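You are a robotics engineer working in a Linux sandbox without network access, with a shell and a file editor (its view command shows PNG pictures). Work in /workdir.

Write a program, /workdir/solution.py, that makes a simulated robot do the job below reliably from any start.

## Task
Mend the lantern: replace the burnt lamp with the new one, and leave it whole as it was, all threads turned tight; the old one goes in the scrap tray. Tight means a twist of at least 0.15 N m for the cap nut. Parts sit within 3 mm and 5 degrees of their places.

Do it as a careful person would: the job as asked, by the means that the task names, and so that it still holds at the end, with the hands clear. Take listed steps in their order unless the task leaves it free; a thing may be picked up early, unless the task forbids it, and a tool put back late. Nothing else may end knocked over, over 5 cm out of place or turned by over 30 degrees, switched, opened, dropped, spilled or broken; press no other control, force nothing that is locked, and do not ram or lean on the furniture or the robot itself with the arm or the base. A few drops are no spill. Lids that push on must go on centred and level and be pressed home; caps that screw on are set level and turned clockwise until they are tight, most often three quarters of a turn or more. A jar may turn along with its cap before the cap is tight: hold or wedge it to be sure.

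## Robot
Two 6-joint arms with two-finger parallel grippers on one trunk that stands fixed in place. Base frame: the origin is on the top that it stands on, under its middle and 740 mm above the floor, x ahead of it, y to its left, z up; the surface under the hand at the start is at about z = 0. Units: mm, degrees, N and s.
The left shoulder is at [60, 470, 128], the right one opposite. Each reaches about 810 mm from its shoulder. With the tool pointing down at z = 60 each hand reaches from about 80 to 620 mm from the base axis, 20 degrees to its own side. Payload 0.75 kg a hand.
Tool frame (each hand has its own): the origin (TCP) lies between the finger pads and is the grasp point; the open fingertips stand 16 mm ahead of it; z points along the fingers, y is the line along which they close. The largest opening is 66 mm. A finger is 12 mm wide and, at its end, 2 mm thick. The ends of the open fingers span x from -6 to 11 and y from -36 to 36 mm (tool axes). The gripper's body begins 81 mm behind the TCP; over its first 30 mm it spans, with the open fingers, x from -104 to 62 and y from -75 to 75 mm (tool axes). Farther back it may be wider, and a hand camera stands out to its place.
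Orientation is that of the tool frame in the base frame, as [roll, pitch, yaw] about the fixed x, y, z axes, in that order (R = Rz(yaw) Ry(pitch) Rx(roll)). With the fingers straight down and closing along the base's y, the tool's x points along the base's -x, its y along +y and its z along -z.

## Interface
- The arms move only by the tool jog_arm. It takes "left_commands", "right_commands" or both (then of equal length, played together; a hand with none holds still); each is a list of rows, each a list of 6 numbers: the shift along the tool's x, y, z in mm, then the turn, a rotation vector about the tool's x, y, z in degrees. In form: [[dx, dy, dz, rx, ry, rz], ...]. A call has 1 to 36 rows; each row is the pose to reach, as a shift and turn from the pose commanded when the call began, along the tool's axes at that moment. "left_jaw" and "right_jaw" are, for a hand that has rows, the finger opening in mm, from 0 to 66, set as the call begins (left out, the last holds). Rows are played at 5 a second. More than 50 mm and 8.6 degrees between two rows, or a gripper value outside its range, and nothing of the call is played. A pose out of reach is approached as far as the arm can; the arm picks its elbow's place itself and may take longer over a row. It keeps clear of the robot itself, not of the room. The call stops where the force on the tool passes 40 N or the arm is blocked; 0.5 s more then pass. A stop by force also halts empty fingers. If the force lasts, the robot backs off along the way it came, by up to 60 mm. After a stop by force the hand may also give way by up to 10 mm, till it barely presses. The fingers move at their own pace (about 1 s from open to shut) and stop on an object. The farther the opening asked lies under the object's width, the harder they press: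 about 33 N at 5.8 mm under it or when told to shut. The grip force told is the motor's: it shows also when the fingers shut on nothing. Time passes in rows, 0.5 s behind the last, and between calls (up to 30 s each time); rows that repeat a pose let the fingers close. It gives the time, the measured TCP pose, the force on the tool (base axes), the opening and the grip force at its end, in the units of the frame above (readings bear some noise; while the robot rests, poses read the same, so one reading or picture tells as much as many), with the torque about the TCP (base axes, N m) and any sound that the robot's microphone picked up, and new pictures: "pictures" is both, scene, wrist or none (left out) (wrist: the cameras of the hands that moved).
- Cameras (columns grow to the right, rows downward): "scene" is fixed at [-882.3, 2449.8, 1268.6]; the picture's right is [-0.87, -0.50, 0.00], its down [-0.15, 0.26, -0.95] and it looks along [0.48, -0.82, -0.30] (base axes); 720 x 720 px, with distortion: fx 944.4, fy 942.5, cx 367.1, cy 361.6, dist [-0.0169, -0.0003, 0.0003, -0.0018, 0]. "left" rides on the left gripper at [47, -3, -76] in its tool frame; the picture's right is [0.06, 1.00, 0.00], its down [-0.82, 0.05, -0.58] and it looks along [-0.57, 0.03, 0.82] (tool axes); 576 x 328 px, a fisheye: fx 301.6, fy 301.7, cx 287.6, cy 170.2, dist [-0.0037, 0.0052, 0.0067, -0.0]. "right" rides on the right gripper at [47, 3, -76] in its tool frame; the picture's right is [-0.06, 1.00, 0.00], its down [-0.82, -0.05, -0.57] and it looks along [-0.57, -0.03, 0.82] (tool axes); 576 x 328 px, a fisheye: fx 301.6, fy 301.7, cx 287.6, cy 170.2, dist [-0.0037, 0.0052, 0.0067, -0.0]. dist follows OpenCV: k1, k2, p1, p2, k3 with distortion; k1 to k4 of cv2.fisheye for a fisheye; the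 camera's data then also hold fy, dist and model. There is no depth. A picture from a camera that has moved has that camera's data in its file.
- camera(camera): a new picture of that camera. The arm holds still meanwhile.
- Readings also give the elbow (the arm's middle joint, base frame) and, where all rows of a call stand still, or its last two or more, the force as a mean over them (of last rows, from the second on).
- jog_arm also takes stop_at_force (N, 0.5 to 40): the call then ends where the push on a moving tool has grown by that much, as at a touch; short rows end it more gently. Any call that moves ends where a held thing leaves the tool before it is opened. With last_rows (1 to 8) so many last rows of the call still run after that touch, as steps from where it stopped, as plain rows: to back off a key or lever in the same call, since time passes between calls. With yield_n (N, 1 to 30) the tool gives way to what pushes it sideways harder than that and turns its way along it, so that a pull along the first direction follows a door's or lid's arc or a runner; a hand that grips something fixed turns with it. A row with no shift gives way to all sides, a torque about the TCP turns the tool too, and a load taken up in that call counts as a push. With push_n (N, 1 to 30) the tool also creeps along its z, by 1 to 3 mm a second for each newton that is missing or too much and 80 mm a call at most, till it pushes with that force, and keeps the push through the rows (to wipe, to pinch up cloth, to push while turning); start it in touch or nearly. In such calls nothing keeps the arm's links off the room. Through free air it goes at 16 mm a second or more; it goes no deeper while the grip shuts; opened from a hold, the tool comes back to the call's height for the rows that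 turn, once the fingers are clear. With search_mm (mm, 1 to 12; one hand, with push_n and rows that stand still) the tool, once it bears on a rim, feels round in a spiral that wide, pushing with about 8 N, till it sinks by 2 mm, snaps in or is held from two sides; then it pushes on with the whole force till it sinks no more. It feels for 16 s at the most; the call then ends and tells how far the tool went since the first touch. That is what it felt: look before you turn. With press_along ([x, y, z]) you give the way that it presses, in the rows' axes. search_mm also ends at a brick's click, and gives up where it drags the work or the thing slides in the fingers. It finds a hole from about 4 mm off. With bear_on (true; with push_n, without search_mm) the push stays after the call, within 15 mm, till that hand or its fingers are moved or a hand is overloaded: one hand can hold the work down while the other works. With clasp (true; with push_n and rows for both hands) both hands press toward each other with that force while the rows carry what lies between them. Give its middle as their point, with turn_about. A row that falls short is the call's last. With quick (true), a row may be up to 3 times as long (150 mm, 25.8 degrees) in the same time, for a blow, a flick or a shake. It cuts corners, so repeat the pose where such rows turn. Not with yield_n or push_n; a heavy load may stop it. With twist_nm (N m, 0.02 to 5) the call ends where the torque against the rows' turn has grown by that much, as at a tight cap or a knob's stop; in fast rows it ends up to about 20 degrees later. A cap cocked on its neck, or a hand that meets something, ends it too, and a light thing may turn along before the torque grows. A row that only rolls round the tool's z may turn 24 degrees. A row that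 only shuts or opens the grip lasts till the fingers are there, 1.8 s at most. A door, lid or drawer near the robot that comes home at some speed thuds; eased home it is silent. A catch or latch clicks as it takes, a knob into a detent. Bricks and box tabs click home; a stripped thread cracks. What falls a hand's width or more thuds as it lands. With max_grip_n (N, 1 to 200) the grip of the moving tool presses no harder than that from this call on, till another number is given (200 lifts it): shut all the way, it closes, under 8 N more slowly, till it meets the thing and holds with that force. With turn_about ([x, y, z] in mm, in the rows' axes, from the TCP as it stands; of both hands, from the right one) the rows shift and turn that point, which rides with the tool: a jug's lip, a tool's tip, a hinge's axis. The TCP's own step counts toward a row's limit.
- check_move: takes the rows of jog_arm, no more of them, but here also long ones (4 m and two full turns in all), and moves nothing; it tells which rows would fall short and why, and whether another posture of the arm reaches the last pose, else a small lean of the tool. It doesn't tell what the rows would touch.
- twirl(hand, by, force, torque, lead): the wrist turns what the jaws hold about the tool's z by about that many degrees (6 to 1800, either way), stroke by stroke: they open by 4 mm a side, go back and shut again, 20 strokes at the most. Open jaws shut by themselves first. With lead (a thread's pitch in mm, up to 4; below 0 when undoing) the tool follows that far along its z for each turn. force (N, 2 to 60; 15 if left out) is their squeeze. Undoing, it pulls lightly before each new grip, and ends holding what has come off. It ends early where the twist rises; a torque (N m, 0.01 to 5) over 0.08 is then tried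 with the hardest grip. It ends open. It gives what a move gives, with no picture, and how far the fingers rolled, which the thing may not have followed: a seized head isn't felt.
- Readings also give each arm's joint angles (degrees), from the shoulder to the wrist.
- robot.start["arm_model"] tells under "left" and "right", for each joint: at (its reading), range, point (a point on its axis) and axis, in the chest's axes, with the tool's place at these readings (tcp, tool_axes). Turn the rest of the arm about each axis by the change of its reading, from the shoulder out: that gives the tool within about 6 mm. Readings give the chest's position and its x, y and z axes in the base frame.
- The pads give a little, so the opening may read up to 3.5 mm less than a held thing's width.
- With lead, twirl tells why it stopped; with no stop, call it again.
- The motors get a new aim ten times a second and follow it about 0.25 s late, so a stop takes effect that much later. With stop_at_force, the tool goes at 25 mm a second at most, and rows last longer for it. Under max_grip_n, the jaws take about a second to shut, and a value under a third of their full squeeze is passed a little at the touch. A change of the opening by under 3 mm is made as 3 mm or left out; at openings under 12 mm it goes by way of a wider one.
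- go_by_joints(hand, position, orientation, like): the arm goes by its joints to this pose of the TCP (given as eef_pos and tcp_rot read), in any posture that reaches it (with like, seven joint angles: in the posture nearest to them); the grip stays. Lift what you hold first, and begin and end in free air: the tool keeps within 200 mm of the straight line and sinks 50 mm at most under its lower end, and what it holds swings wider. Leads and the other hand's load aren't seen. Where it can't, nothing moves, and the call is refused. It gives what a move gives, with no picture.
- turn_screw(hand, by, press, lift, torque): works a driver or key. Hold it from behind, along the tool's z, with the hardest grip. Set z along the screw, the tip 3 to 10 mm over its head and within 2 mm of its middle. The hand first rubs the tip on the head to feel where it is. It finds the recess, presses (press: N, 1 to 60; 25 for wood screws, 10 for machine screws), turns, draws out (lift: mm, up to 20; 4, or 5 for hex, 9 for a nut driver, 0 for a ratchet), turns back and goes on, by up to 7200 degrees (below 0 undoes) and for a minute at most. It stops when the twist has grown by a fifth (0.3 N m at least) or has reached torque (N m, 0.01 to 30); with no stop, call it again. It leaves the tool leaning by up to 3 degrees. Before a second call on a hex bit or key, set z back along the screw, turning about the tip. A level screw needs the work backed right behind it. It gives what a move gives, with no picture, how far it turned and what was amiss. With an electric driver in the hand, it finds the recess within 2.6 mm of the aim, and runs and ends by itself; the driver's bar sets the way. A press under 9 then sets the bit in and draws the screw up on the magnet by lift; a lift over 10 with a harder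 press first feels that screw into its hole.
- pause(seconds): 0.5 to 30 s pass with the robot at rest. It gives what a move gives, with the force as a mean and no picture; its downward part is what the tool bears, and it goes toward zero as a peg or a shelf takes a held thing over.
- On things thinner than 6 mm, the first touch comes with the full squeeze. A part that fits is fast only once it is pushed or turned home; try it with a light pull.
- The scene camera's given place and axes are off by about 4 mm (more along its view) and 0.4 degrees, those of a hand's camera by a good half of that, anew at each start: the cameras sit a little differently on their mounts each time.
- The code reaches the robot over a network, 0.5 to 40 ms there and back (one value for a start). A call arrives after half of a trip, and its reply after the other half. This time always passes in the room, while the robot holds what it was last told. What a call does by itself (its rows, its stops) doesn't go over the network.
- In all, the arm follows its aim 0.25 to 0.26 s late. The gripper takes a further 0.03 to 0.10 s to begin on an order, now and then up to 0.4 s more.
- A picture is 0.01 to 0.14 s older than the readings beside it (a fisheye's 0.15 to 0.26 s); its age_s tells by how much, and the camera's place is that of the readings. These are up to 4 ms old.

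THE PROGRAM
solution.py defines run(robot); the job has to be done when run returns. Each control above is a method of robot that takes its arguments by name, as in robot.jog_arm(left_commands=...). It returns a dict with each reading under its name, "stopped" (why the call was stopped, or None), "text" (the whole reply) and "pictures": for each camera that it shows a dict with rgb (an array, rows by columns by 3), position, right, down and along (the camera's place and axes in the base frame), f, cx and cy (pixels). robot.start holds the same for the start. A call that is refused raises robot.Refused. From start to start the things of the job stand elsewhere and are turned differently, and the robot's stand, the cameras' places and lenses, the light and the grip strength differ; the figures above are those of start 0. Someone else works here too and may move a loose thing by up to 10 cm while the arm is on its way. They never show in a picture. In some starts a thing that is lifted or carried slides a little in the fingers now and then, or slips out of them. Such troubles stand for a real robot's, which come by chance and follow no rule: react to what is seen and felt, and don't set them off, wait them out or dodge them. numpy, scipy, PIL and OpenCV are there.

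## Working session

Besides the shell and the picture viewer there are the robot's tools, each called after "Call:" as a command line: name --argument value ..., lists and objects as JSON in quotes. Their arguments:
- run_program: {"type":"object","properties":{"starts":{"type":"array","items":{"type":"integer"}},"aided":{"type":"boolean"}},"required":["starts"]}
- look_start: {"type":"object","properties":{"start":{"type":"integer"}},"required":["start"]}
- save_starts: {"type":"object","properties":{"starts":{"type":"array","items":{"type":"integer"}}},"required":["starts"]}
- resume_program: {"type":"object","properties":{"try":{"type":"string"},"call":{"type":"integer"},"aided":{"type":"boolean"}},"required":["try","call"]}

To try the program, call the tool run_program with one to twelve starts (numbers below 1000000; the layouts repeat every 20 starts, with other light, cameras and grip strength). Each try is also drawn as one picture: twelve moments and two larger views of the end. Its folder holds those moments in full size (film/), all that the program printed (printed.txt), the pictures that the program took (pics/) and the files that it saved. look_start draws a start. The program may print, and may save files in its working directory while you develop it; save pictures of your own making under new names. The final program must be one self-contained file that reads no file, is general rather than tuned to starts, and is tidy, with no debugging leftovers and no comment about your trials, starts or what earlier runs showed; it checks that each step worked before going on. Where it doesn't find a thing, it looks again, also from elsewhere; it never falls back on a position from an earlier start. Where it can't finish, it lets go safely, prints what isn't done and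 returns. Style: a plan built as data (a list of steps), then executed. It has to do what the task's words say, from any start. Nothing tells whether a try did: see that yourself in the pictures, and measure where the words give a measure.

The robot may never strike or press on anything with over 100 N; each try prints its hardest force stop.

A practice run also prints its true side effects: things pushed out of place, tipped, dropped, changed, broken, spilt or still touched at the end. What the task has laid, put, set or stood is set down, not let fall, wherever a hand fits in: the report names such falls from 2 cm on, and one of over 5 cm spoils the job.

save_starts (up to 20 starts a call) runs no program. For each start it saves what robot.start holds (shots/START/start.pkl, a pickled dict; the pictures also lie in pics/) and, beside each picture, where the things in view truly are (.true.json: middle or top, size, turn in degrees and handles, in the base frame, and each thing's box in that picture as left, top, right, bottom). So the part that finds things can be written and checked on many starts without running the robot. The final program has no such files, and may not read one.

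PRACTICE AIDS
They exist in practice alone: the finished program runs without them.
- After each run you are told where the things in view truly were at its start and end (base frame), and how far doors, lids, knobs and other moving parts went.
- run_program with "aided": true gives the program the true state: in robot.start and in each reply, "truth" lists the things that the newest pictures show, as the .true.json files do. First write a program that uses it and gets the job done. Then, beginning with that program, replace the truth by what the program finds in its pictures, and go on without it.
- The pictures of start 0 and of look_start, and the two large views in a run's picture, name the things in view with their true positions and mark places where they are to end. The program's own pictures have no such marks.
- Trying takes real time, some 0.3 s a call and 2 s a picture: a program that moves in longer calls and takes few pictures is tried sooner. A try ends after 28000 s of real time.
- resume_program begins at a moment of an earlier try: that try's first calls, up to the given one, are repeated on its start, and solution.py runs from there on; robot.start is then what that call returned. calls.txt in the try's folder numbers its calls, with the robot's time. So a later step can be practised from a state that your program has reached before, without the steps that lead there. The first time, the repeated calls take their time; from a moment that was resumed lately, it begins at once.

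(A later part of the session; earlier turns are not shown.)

View /workdir/runs/024_start0/film.png

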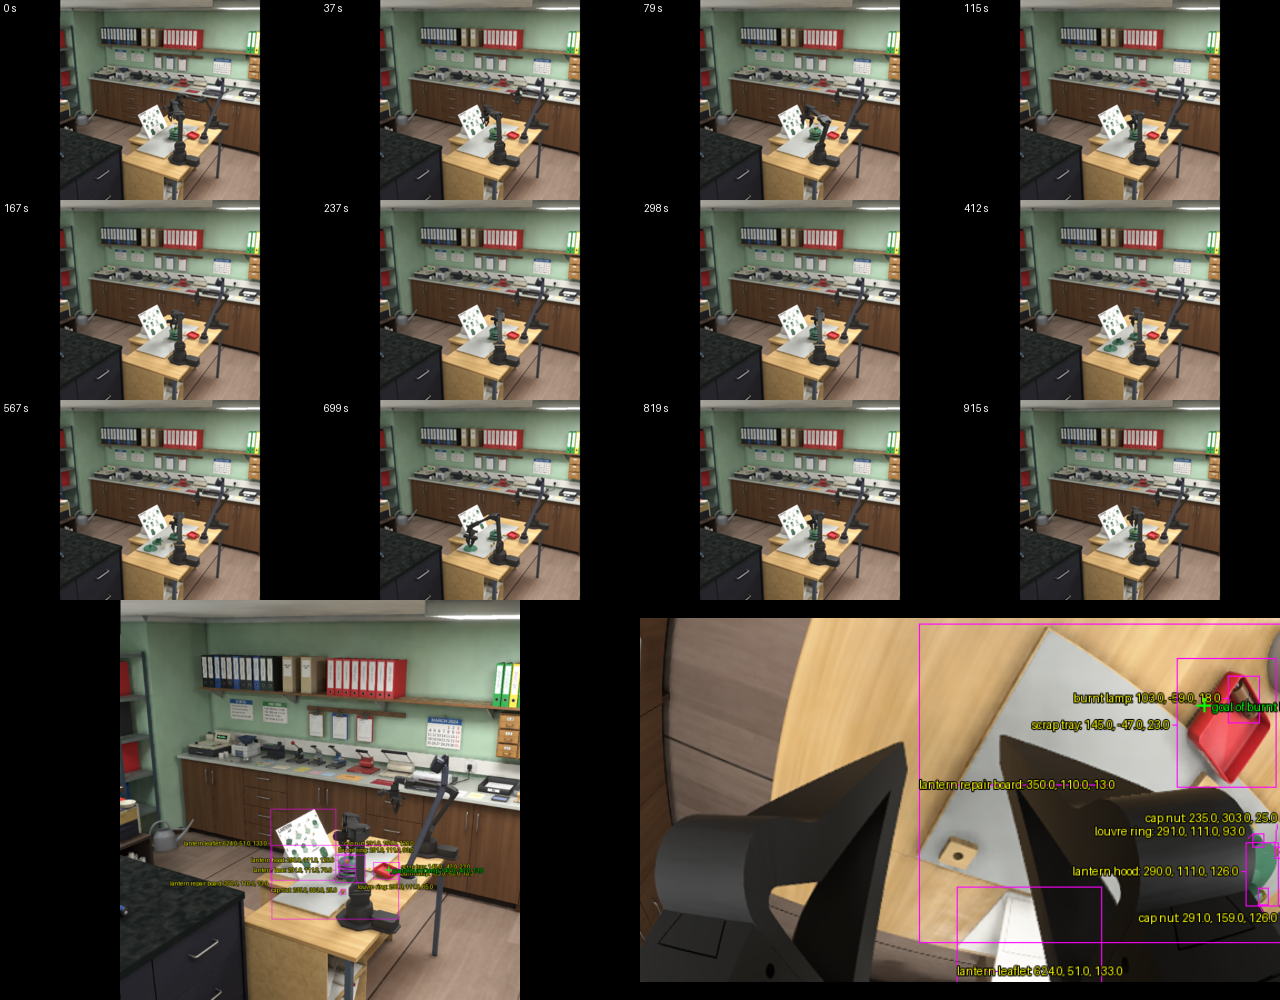

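```bash
cd /workdir && ls dev runs | head -100 && wc -l dev/p*.py dev/h.py && cat dev/mk.sh
```

```text
dev:
ba.py
d.sh
dry.py
e1.py
e10.py
e11.py
e12.py
e13.py
e14.py
e2.py
e3.py
e4.py
e5.py
e6.py
e7.py
e8.py
e9.py
g1.py
g2.py
g3.py
g4.py
g5.py
h.py
kin.py
lib0.py
mk.sh
mont.py
neg.py
off.py
old
p1_geom.py
p2_view.py
p3_arm.py
p4_eye.py
p5_world.py
p6_job.py
sc.py
v.py
x_act.py
x_dbg.py
x_model.py

runs:
002_start4
003_start2
003_start3
003_start4
004_start4
005_start2
005_start4
006_start4
007_start4
008_start4
009_start4
010_start4
011_start4
012_start4
013_start4
014_start4
015_start4
016_start4
017_start4
018_start4
019_start4
020_start4
021_start0
022_start0
022_start1
022_start3
022_start6
023_start0
023_start1
023_start2
023_start3
023_start5
023_start6
023_start7
023_start8
024_start0
  184 dev/p1_geom.py
  144 dev/p2_view.py
  307 dev/p3_arm.py
   70 dev/p4_eye.py
  110 dev/p5_world.py
  558 dev/p6_job.py
   80 dev/h.py
 1453 total
# sh dev/mk.sh ['python lines']  -> practice build with the logging harness;  sh dev/mk.sh final -> the final file
cd /workdir; cat dev/p[1-9]_*.py > solution.py
if [ "$1" != final ]; then cat dev/h.py >> solution.py; echo "$1" >> solution.py; fi
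python3 -c "compile(open('solution.py').read(),'s','exec')"; wc -l solution.py
```

```bash
cd /workdir && cat dev/p6_job.py
```

```text
# ---------------------------------------------------------------- searching a picture


def patches(mask, smallest):
    """The pixels of each patch of the mask, largest first."""
    count, labels, stats, _ = cv2.connectedComponentsWithStats(mask.astype(np.uint8))
    order = sorted(range(1, count), key=lambda label: -stats[label, cv2.CC_STAT_AREA])
    return [np.argwhere(labels == label)[:, ::-1] for label in order if stats[label, cv2.CC_STAT_AREA] >= smallest]


def lantern_guesses(view):
    """Places of the whole lantern that suit the picture: two brass patches, a rod's spacing apart, on green."""
    brass = cv2.morphologyEx((view.paints[BRASS] * view.free > 0.8).astype(np.uint8), cv2.MORPH_CLOSE, np.ones((3, 3)))
    nuts = []
    for patch in patches(cv2.morphologyEx(brass, cv2.MORPH_OPEN, np.ones((4, 4))), 60):
        middle, radius = cv2.minEnclosingCircle(view.on_level(patch, 130)[:, :2].astype(np.float32))
        if 7 < radius < 24:
            nuts.append(np.array(middle))
    guesses = []
    for left in nuts:
        for right in nuts:
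            x, y = left - right
            if y > abs(x) and abs(np.hypot(x, y) - 96) < 15:
                place = upright(*(left + right) / 2, yaw=np.degrees(np.arctan2(-x, y)))
                hood = view.pixels(carry(place, [(across, 0, 120) for across in range(-50, 51, 10)]))
                guesses.append((sample(view.paints[GREEN], hood[None]).mean(), place))
    return [place for green, place in sorted(guesses, key=lambda guess: -guess[0]) if green > 0.5]


def tray_guesses(view):
    """Places of the tray that suit the picture: a red square of its size."""
    guesses = []
    for patch in patches(view.paints[RED] * view.free > 0.5, 400):
        middle, sides, yaw = cv2.minAreaRect(view.on_level(patch, MAT + 26)[:, :2].astype(np.float32))
        if 92 < min(sides) and max(sides) < 150:
            guesses.append(upright(*middle, MAT, wrapped(yaw, 90)))
    return guesses


# ---------------------------------------------------------------- the job

HEADING = -90.0  # the working hand's camera looks to the robot's right, where it can
GUARD = {"stop_at_force": 22.0}
WIDE, NEAR = (30, 30, 20, 12, 6, 3), (12, 6, 3)  # how far edges are looked for, in pixels, round by round
LOOKOUTS = {"left": [(230, 80, 290, 0, 12), (230, 10, 290, -20, 20), (230, 190, 290, 0, 12), (150, 80, 290, 0, 12),
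                     (320, 100, 290, -20, 20), (200, 130, 290, -40, 10)],
            "right": [(-30, -100, 260, 70, 22), (-90, -70, 260, 40, 22), (0, -170, 260, 90, 22),
                      (30, -130, 260, 100, 22)]}
ROUNDS = {"left": [(-70, 0, 260, 0), (-100, -90, 185, 0), (-40, -60, 205, 70), (-90, 60, 175, 0), (-60, 115, 150, -60),
                   (80, 90, 200, -130), (0, 90, 230, -90)],
          "right": [(-20, -160, 225, 90, 5), (30, -135, 165, 110, 10), (-90, -80, 170, 50, 15), (0, -135, 140, 90, 30)]}
RESTS = {"left": (-20, 230, 260, HEADING), "right": (-40, -500, 260, 30)}
STROKE = 165.0  # the wrist rolls this far to either side
THREAD = 5.9  # turns, of 1 mm each, by which a nut runs down its rod
TIGHT, TIGHT_ENOUGH = 0.28, 0.2  # N m over the twist of a running nut
NUDGES = [(0, 0), (0, 0), (0.8, 0), (-0.8, 0), (0, 0.8), (0, -0.8), (1, 1), (-1, -1), (1, -1), (-1, 1)]


class Job:
    """The left arm does the work; the right one holds the lantern down while the lamp is pulled."""

    def __init__(self, robot):
        self.arm, self.helper = Arm(robot, "left"), Arm(robot, "right")
        self.board, self.tray = Body("board", BOARD, np.eye(4)), Body("tray", TRAY)
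        self.parts = make_parts()
        self.parts["new lamp"].place = HOLDER
        self.base = self.parts["base"]
        self.held, self.grip = None, None  # the part that is carried, and its pose in the tool's frame

    # -- what is known

    def scene(self):
        if self.held:
            self.held.place = self.arm.tool @ self.grip
        return [body for body in (self.board, self.tray, *self.parts.values()) if body.place is not None]

    def obstacles(self, *but):
        return points_of(body for body in self.scene() if body not in (self.held, *but))

    def seat_of(self, part):
        return upright(*self.base.place[:2, 3], yaw=yaw_of(self.base.place)) @ part.seat

    def off_seat(self, part):
        return part.place[:3, 3] - self.seat_of(part)[:3, 3]

    def is_on_lantern(self, part):
        return part is not self.held and length(self.off_seat(part)[:2]) < 12

    def is_seated(self, part):
        turned = 0 if part.is_round else wrapped(yaw_of(part.place) - yaw_of(self.base.place), 180)
        return length(self.off_seat(part)) < 2.6 and tilt_of(part.place) < 3 and abs(turned) < 4

    # -- looking

    def view_of(self, arm, picture):
        view = View(picture, arm.camera_belief()[0])
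        view.hide_fingers(arm.mount, arm.opening, 3)
        return view

    def match(self, arm, view, doubts, sure=(), reaches=NEAR):
        """Fit the doubted bodies to the view. Gives each body's score, and what the view tells of the camera."""
        beliefs = {view: arm.camera_belief(), **{body: (body.place, doubt) for body, doubt in doubts.items()}}
        view.place = beliefs[view][0]
        scores, *lesson = fit(view, self.scene(), [*sure, *doubts], beliefs, reaches)
        return scores, lesson

    def look(self, doubts, reaches=NEAR):
        """Take a picture and measure the doubted bodies in it. Gives the view and the bodies that it shows."""
        view = self.view_of(self.arm, self.arm.picture())
        before = {body: body.place for body in doubts}
        scores, lesson = self.match(self.arm, view, doubts, [self.board], reaches)
        if scores[self.board] > 0.4:
            self.arm.learn(view.place, *lesson)
        seen = [body for body in doubts if scores[body] > 0.35]
        for body in set(doubts) - set(seen):
            body.place = before[body]
        return view, seen

    def take_bearings(self, arm, picture, reaches):
        """Learn the arm's errors from a picture of things whose places are known."""
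        if len(arm.mount_sightings) < 3:
            sight_fingers(arm, picture)
        view = self.view_of(arm, picture)
        known = [self.board, *filter(self.is_on_lantern, self.parts.values())]
        scores, lesson = self.match(arm, view, {}, known, reaches)
        good = scores.pop(self.board) > 0.4 and max(scores.values()) > 0.5
        if good:
            arm.learn(view.place, *lesson)
        return good

    def inspect(self, part):
        """Look down on the part's seat and measure all that is on the lantern."""
        x, y = part.seat[:2, 3]
        self.cross(pointing(x, y + 20, max(165, self.obstacles()[:, 2].max() + 30), HEADING), jaw=66)
        doubts = {other: other.doubt(1, 0.2, 0.2, 1) for other in self.parts.values() if self.is_on_lantern(other)}
        if part in doubts:
            doubts[part] = part.doubt(2, 3, 2, 2)
        seen = part in self.look(doubts)[1]
        if "lamp" in part.name and length(self.off_seat(part)) < 4 and tilt_of(part.place) < 4:
            part.place = self.seat_of(part)
        return seen

    def find(self, part):
        """Look at the part from above."""
        if self.is_on_lantern(part):
            if self.inspect(part):
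                return
        else:
            x, y = part.place[:2, 3]
            self.cross(self.arm.within_reach(pointing(x, y + 10, 165, HEADING)), jaw=66)
            if self.look({part: part.doubt(4, 0.3, 0.5, 6)})[1]:
                return
        raise Trouble(f"the {part.name} is not to be seen")

    def see_held(self):
        """Measure how the part sits in the fingers."""
        view, part = self.view_of(self.arm, self.arm.picture()), self.held
        part.place = self.arm.tool @ self.grip
        scores, _ = self.match(self.arm, view, {part: part.doubt(1.5, 1.5, 2.5, 3)}, reaches=(8, 5, 3))
        if scores[part] > 0.35:
            self.grip = self.arm.mount @ inverse(view.place) @ part.place

    # -- moving

    def overhang(self, tool):
        """How far the hand or its load hangs below the TCP."""
        points = corners_of(hand_boxes(self.arm.opening), tool)
        if self.held:
            points = np.vstack([points, points_of([Body("load", self.held.shapes, tool @ self.grip)])])
        return tool[2, 3] - points[:, 2].min()

    def way_to(self, target):
        """Up, across over everything, and down."""
        top, start = self.obstacles()[:, 2].max() + 18, self.arm.tool
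        if length(target[:2, 3] - start[:2, 3]) < 5 and length(step_between(start, target)[3:]) < 10:
            return [target]
        return [*(self.arm.at_least(tool, top + self.overhang(tool)) for tool in (start, target)), target]

    def cross(self, target, **options):
        self.arm.travel(*self.way_to(target), **options)

    def choose(self, options, opening, *but):
        """Of (drawback, tool pose) pairs, the best one that is in reach and leaves room round the hand."""
        points, best, merit = self.obstacles(*but), None, -np.inf
        for drawback, tool in sorted(options, key=lambda option: option[0]):
            if 12 - drawback <= merit:
                break
            room = min(clearance(tool, opening, points), 12)
            if room > 2 and room - drawback > merit and self.arm.reaches(*self.way_to(tool)):
                best, merit = tool, room - drawback
        if best is None:
            raise Trouble("the hand has no room there")
        return best

    # -- handling

    def close_on(self, part):
        self.arm.grip(0)
        if not part.width - 3.5 < self.arm.opening < part.width + 2:
            raise Trouble(f"the fingers missed the {part.name}")

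    def let_go(self):
        self.arm.relax()
        self.scene()
        self.held = None
        self.arm.grip(min(66, self.arm.opening + 11))
        self.arm.in_free_air()

    def approach(self, part, heading=HEADING, roll=None):
        """Bring the open fingers round an upright part, after a last look from close by."""
        arm, jaw = self.arm, min(66, part.width + 11)
        if part.is_round:
            part.place = part.place @ upright(yaw=-yaw_of(part.place))
        yaws = range(0, 360, 45) if part.shapes is not RING else (-120, -90, -60, 60, 90, 120)
        middle = upright(x=0 if part.shapes is NUT else -2)
        grips = [part.place @ pointing(0, 0, part.hold, yaw) @ middle for yaw in yaws]
        target = self.choose([(abs(wrapped(heading_of(grip) - heading)) / 30, grip) for grip in grips], jaw, part)
        hold = inverse(part.place) @ target
        self.cross(raised(target, 42), jaw=jaw)
        if not self.is_on_lantern(part) and not self.look({part: part.doubt(3, 0.2, 0.5, 5)})[1]:
            raise Trouble(f"the {part.name} has been moved")
        target = part.place @ hold
        if roll is not None:
            arm.roll_to(roll)
            target = pointing(*target[:3, 3], heading_of(arm.tool))
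        arm.travel(raised(target, 22), pace=12)
        arm.settle(raised(target, 22), across=1.5, along=3)
        arm.travel(target, pace=5, **GUARD)
        arm.settle(target, across=0.7)

    def carry_off(self, part):
        """Draw the gripped part straight up till it is free."""
        self.held, self.grip = part, inverse(self.arm.tool) @ part.place
        height = 10 + max(gap for gap, _ in part.entries or [(10, None)])
        self.arm.travel(raised(self.arm.tool, height), pace=5)
        if self.arm.upward_force < -12:
            raise Trouble(f"the {part.name} is stuck")
        self.see_held()

    def pick(self, part):
        self.approach(part)
        self.close_on(part)
        self.carry_off(part)

    def placings(self, place, yaws):
        """Options for the tool that put the held part at this place."""
        tools = [place @ upright(yaw=yaw) @ inverse(self.grip) for yaw in yaws]
        return [(abs(wrapped(heading_of(tool) - HEADING)) / 30, tool) for tool in tools]

    def set_down(self, tool):
        """Carry the part to where this pose of the tool sets it down, and let go."""
        place = tool @ self.grip
        self.cross(raised(tool, 25))
        self.see_held()
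        tool = place @ inverse(self.grip)
        self.arm.travel(raised(tool, 8), raised(tool, -3), pace=4)
        self.let_go()
        self.arm.travel(raised(self.arm.tool, 30), pace=10)

    def store(self):
        part, place = self.held, upright(*self.held.store, MAT)
        self.set_down(self.choose(self.placings(place, range(0, 360, 15)), self.arm.opening + 11))
        part.place = upright(*part.place[:2, 3], MAT, yaw_of(part.place))

    def insert(self):
        """Lower the held part onto its seat. At each entry it is lined up in the air and dipped in."""
        arm, part = self.arm, self.held
        yaws = range(0, 360, 15 if part.is_round else 180)
        goal = self.choose(self.placings(self.seat_of(part), yaws), min(66, arm.opening + 11)) @ self.grip
        self.cross(raised(goal @ inverse(self.grip), part.entries[0][0] + 12))
        for gap, name in part.entries:
            aside = np.clip(self.off_seat(self.parts[name])[:2], -1, 1)
            for count, nudge in enumerate(NUDGES):
                if count < 2:
                    self.see_held()
                entry = upright(*(aside + nudge), gap) @ goal @ inverse(self.grip)
                arm.travel(raised(entry, 4), pace=5)
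                arm.settle(raised(entry, 2.5), across=0.4)
                arm.dip(8)
                if arm.tool[2, 3] < entry[2, 3] - 2.5:
                    break
                arm.travel(raised(entry, 6), pace=5)
            else:
                raise Trouble(f"the {part.name} does not go onto the {name}")
        rest = raised(entry, THREAD - gap if part.shapes is NUT else -gap)
        arm.travel(raised(rest, -2), pace=4, **GUARD)
        if arm.tool[2, 3] > rest[2, 3] + 3:
            raise Trouble(f"the {part.name} does not go down")

    # -- the steps of the plan

    def rest(self, side):
        arm = self.arm if side == "left" else self.helper
        arm.travel(arm.at_least(arm.tool, 220), pointing(*RESTS[side]))

    def make_room(self):
        self.helper.travel(pointing(250, -420, 280))

    def find_lantern(self, side):
        """Search for the lantern with one hand's camera, then learn that arm's errors on a round of it."""
        arm = self.arm if side == "left" else self.helper
        base = np.eye(4) if side == "left" else self.arm.base
        for lookout in LOOKOUTS[side]:
            arm.start_learning(base)
            arm.travel(arm.at_least(arm.tool, 250), pointing(*lookout), jaw=66)
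            picture = arm.picture()
            for guess in lantern_guesses(self.view_of(arm, picture)):
                arm.start_learning(inverse(guess) @ base)
                if self.take_bearings(arm, picture, WIDE):
                    return self.go_round(arm)
        arm.start_learning(base)
        raise Trouble("the lantern is not to be seen")

    def go_round(self, arm):
        for stop in ROUNDS[arm.side]:
            target = pointing(*stop)
            arm.travel(*(arm.at_least(tool, 205) for tool in (arm.tool, target)), target)
            if not self.take_bearings(arm, arm.picture(), WIDE[1:]) and len(arm.sightings) < 2:
                break
        if len(arm.sightings) < len(ROUNDS[arm.side]):
            raise Trouble("the pictures of the lantern do not agree")
        self.rest(arm.side)

    def find_tray(self):
        lookouts = [(-40, -150, 230, -90, 25), (-60, -80, 230, -130, 15), (20, -130, 230, -60, 25), (-80, 0, 230, 180),
                    (0, 200, 260, 0), (0, 150, 260, 90)]
        for lookout in lookouts:
            if not self.arm.reaches(*self.way_to(pointing(*lookout))):
                continue
            self.cross(pointing(*lookout))
            view, _ = self.look({})
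            for self.tray.place in tray_guesses(view):
                if self.match(self.arm, view, {self.tray: spread(15, 4, 4, 10)}, reaches=WIDE)[0][self.tray] > 0.45:
                    return
            self.tray.place = None
        raise Trouble("the scrap tray is not to be seen")

    def take_off(self, name):
        part = self.parts[name]
        self.find(part)
        if self.is_on_lantern(part):
            self.unscrew(part) if part.shapes is NUT else self.pick(part)
            self.store()
            self.find(part)

    def regrip(self, nut, roll):
        arm = self.arm
        self.let_go()
        arm.roll_to(roll)
        arm.settle(pointing(*carry(nut.place, nut.hold * UP), heading_of(arm.tool)), across=0.8)
        self.close_on(nut)

    def unscrew(self, nut):
        arm, seat = self.arm, self.seat_of(nut)
        turns = max(0, self.off_seat(nut)[2])
        nut.place = upright(*carry(nut.place, 18 * UP)[:2], seat[2, 3] + turns)
        self.approach(nut, roll=-STROKE)
        self.close_on(nut)
        while True:
            arm.roll_to(STROKE)
            turns += 2 * STROKE / 360
            nut.place[2, 3] = seat[2, 3] + min(turns, THREAD)
            if turns > THREAD + 0.25:
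                before = arm.tool
                arm.ease_to(arm.command + arm.lift_by(10))
                if arm.tool[2, 3] > before[2, 3] + 3.5 and arm.upward_force > -7.5:
                    nut.place = arm.tool @ inverse(before) @ nut.place
                    return self.carry_off(nut)
            if turns > THREAD + 1.5:
                raise Trouble(f"the {nut.name} does not come off")
            self.regrip(nut, -STROKE)

    def hold_lantern(self):
        """The helper takes the lower ring by its near sleeve."""
        helper = self.helper
        self.rest("left")
        helper.travel(pointing(0, -200, 200, 90, 30), pointing(0, -130, 135, 90, 30), jaw=66)
        self.take_bearings(helper, helper.picture(), NEAR)
        target = self.base.place @ pointing(0, -54, 81, 90, 50)
        helper.travel(target @ upright(z=-55), target @ upright(z=-30), jaw=30)
        self.take_bearings(helper, helper.picture(), NEAR)
        helper.travel(target, pace=8)
        helper.settle(target, across=1.2, along=2)
        helper.grip(0)
        if not 10 < helper.opening < 16:
            raise Trouble("the right hand missed the lantern")

    def release_lantern(self):
        helper = self.helper
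        helper.relax()
        helper.grip(30)
        helper.in_free_air()
        helper.travel(helper.tool @ upright(z=-50), pace=15)
        helper.travel(pointing(0, -200, 200, 90, 30))
        self.rest("right")

    def pull_out(self, lamp):
        arm = self.arm
        try:
            self.hold_lantern()
            self.approach(lamp, heading=45)
            self.close_on(lamp)
            self.helper.press((0, 13, -20))
            before, step = arm.tool, arm.lift_by(20) / 20
            for _ in range(9):
                if "pop" in arm.ease_to(arm.command + 2.5 * step)["text"]:
                    break
            else:
                raise Trouble(f"the {lamp.name} does not come out")
            self.held, self.grip = lamp, inverse(before) @ lamp.place
            arm.in_free_air()
            arm.travel(raised(before, 25), pace=6)
        finally:
            if not self.held:
                arm.relax()
            self.release_lantern()

    def scrap(self, name):
        lamp = self.parts[name]
        self.find_tray()
        self.find(lamp)
        self.pull_out(lamp)
        self.see_held()
        options = []
        for lean in (50, 60, 40, 70):
            for yaw in range(-180, 180, 15):
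                tool = pointing(0, 0, 0, yaw, lean)
                foot = carry(self.tray.place, (0, 0, TRAY_FLOOR + 5)) + carry(upright(yaw=yaw), (28, 0, 0))
                tool = pose(foot - (tool @ self.grip)[:3, 3]) @ tool
                outward = foot - carry(self.arm.base, self.arm.pivots[0])
                askew = wrapped(yaw - np.degrees(np.arctan2(outward[1], outward[0])))
                options.append((abs(lean - 52) / 10 + abs(askew) / 20, tool))
        self.set_down(self.choose(options, 33))
        lamp.place = self.tray.place @ pose((30, 0, 15), (0, -90, 0))

    def put_on(self, name):
        part = self.parts[name]
        self.inspect(part)
        if self.is_seated(part):
            return
        self.find(part)
        self.pick(part)
        self.insert()
        if "lamp" in name:
            for force in range(6, 37, 5):
                if "snap" in self.arm.press(-force * UP)["text"]:
                    break
            else:
                raise Trouble(f"the {name} does not snap in")
        else:
            self.arm.press(-6 * UP)
        self.let_go()
        self.arm.travel(raised(self.arm.tool, 30), pace=10)
        if not self.inspect(part) or not self.is_seated(part):
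            raise Trouble(f"the {name} does not sit right")

    def screw_on(self, name):
        arm, nut = self.arm, self.parts[name]
        self.inspect(nut)
        seat = self.seat_of(nut)
        if self.is_on_lantern(nut):
            turns = self.off_seat(nut)[2]
            self.approach(nut, roll=STROKE)
            self.close_on(nut)
        else:
            self.find(nut)
            self.pick(nut)
            self.insert()
            self.held, turns = None, THREAD
            nut.place = raised(seat, turns)
            arm.relax()
            arm.roll_to(STROKE)
        running, twist, anchor = [], 0.0, None
        while twist < TIGHT:
            if turns < -1.5:
                raise Trouble(f"the {name} does not get tight")
            if arm.command[5] < 1 - STROKE:
                self.regrip(nut, STROKE)
                anchor = None
            if arm.command[5] > STROKE - 3:
                arm.press(-4 * UP)
            step = 4 if twist > 0.07 else max(14, (turns - 0.4) * 360)
            step = min(step, arm.command[5] + STROKE)
            arm.roll_to(arm.command[5] - step, **({"twist_nm": 0.25} if step > 14 else {}))
            turns -= step / 360
            nut.place = raised(seat, max(turns, 0))
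            felt = arm.twist - np.median([0.05, *running])
            if felt < 0.07 and twist < 0.12:
                running.append(arm.twist)
                twist, anchor = felt, None
                continue
            twist = max(twist, felt)
            anchor = arm.tool[:2, 3] if anchor is None else anchor
            if length(arm.tool[:2, 3] - anchor) > 1.5:
                break
        self.let_go()
        arm.travel(raised(arm.tool, 35), pace=10)
        if not self.inspect(nut) or not self.is_seated(nut) or twist < TIGHT_ENOUGH:
            raise Trouble(f"the {name} is not tight")

    def recover(self):
        """After a step that went wrong: put down what is still held, and get the hand clear."""
        arm = self.arm
        if not arm.sightings:
            return
        arm.relax()
        if self.held and arm.opening > self.held.width - 5 and self.held.store:
            return self.store()
        self.let_go()
        arm.travel(raised(arm.tool, 25), arm.at_least(arm.tool, 185), pace=10)


PLAN = [
    ("make room for the left hand", Job.make_room),
    ("find the lantern", Job.find_lantern, "left"),
    ("show it to the right hand", Job.find_lantern, "right"),
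    ("find the scrap tray", Job.find_tray),
    ("take the left nut off", Job.take_off, "left nut"),
    ("take the right nut off", Job.take_off, "right nut"),
    ("take the hood off", Job.take_off, "hood"),
    ("take the upper ring off", Job.take_off, "upper ring"),
    ("take the tube out", Job.take_off, "tube"),
    ("lay the burnt lamp in the scrap tray", Job.scrap, "burnt lamp"),
    ("put the new lamp in", Job.put_on, "new lamp"),
    ("put the tube back", Job.put_on, "tube"),
    ("put the upper ring back", Job.put_on, "upper ring"),
    ("put the hood back", Job.put_on, "hood"),
    ("screw the left nut tight", Job.screw_on, "left nut"),
    ("screw the right nut tight", Job.screw_on, "right nut"),
    ("take the hand clear", Job.rest, "left"),
]
ATTEMPTS = 3


def carry_out(job, robot, text, action, *arguments):
    """Try one step of the plan till it has worked; tells whether it has."""
    for _ in range(ATTEMPTS):
        try:
            action(job, *arguments)
            return True
        except (Trouble, robot.Refused) as trouble:
            print(f"{text}: {trouble}")
        try:
            job.recover()
        except (Trouble, robot.Refused) as trouble:
            print(f"getting clear: {trouble}")
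    return False


def run(robot):
    job = Job(robot)
    for number, step in enumerate(PLAN):
        if not carry_out(job, robot, *step):
            print("Not done:", "; ".join(text for text, *_ in PLAN[number:]))
            return
    print("The lantern is mended.")
```

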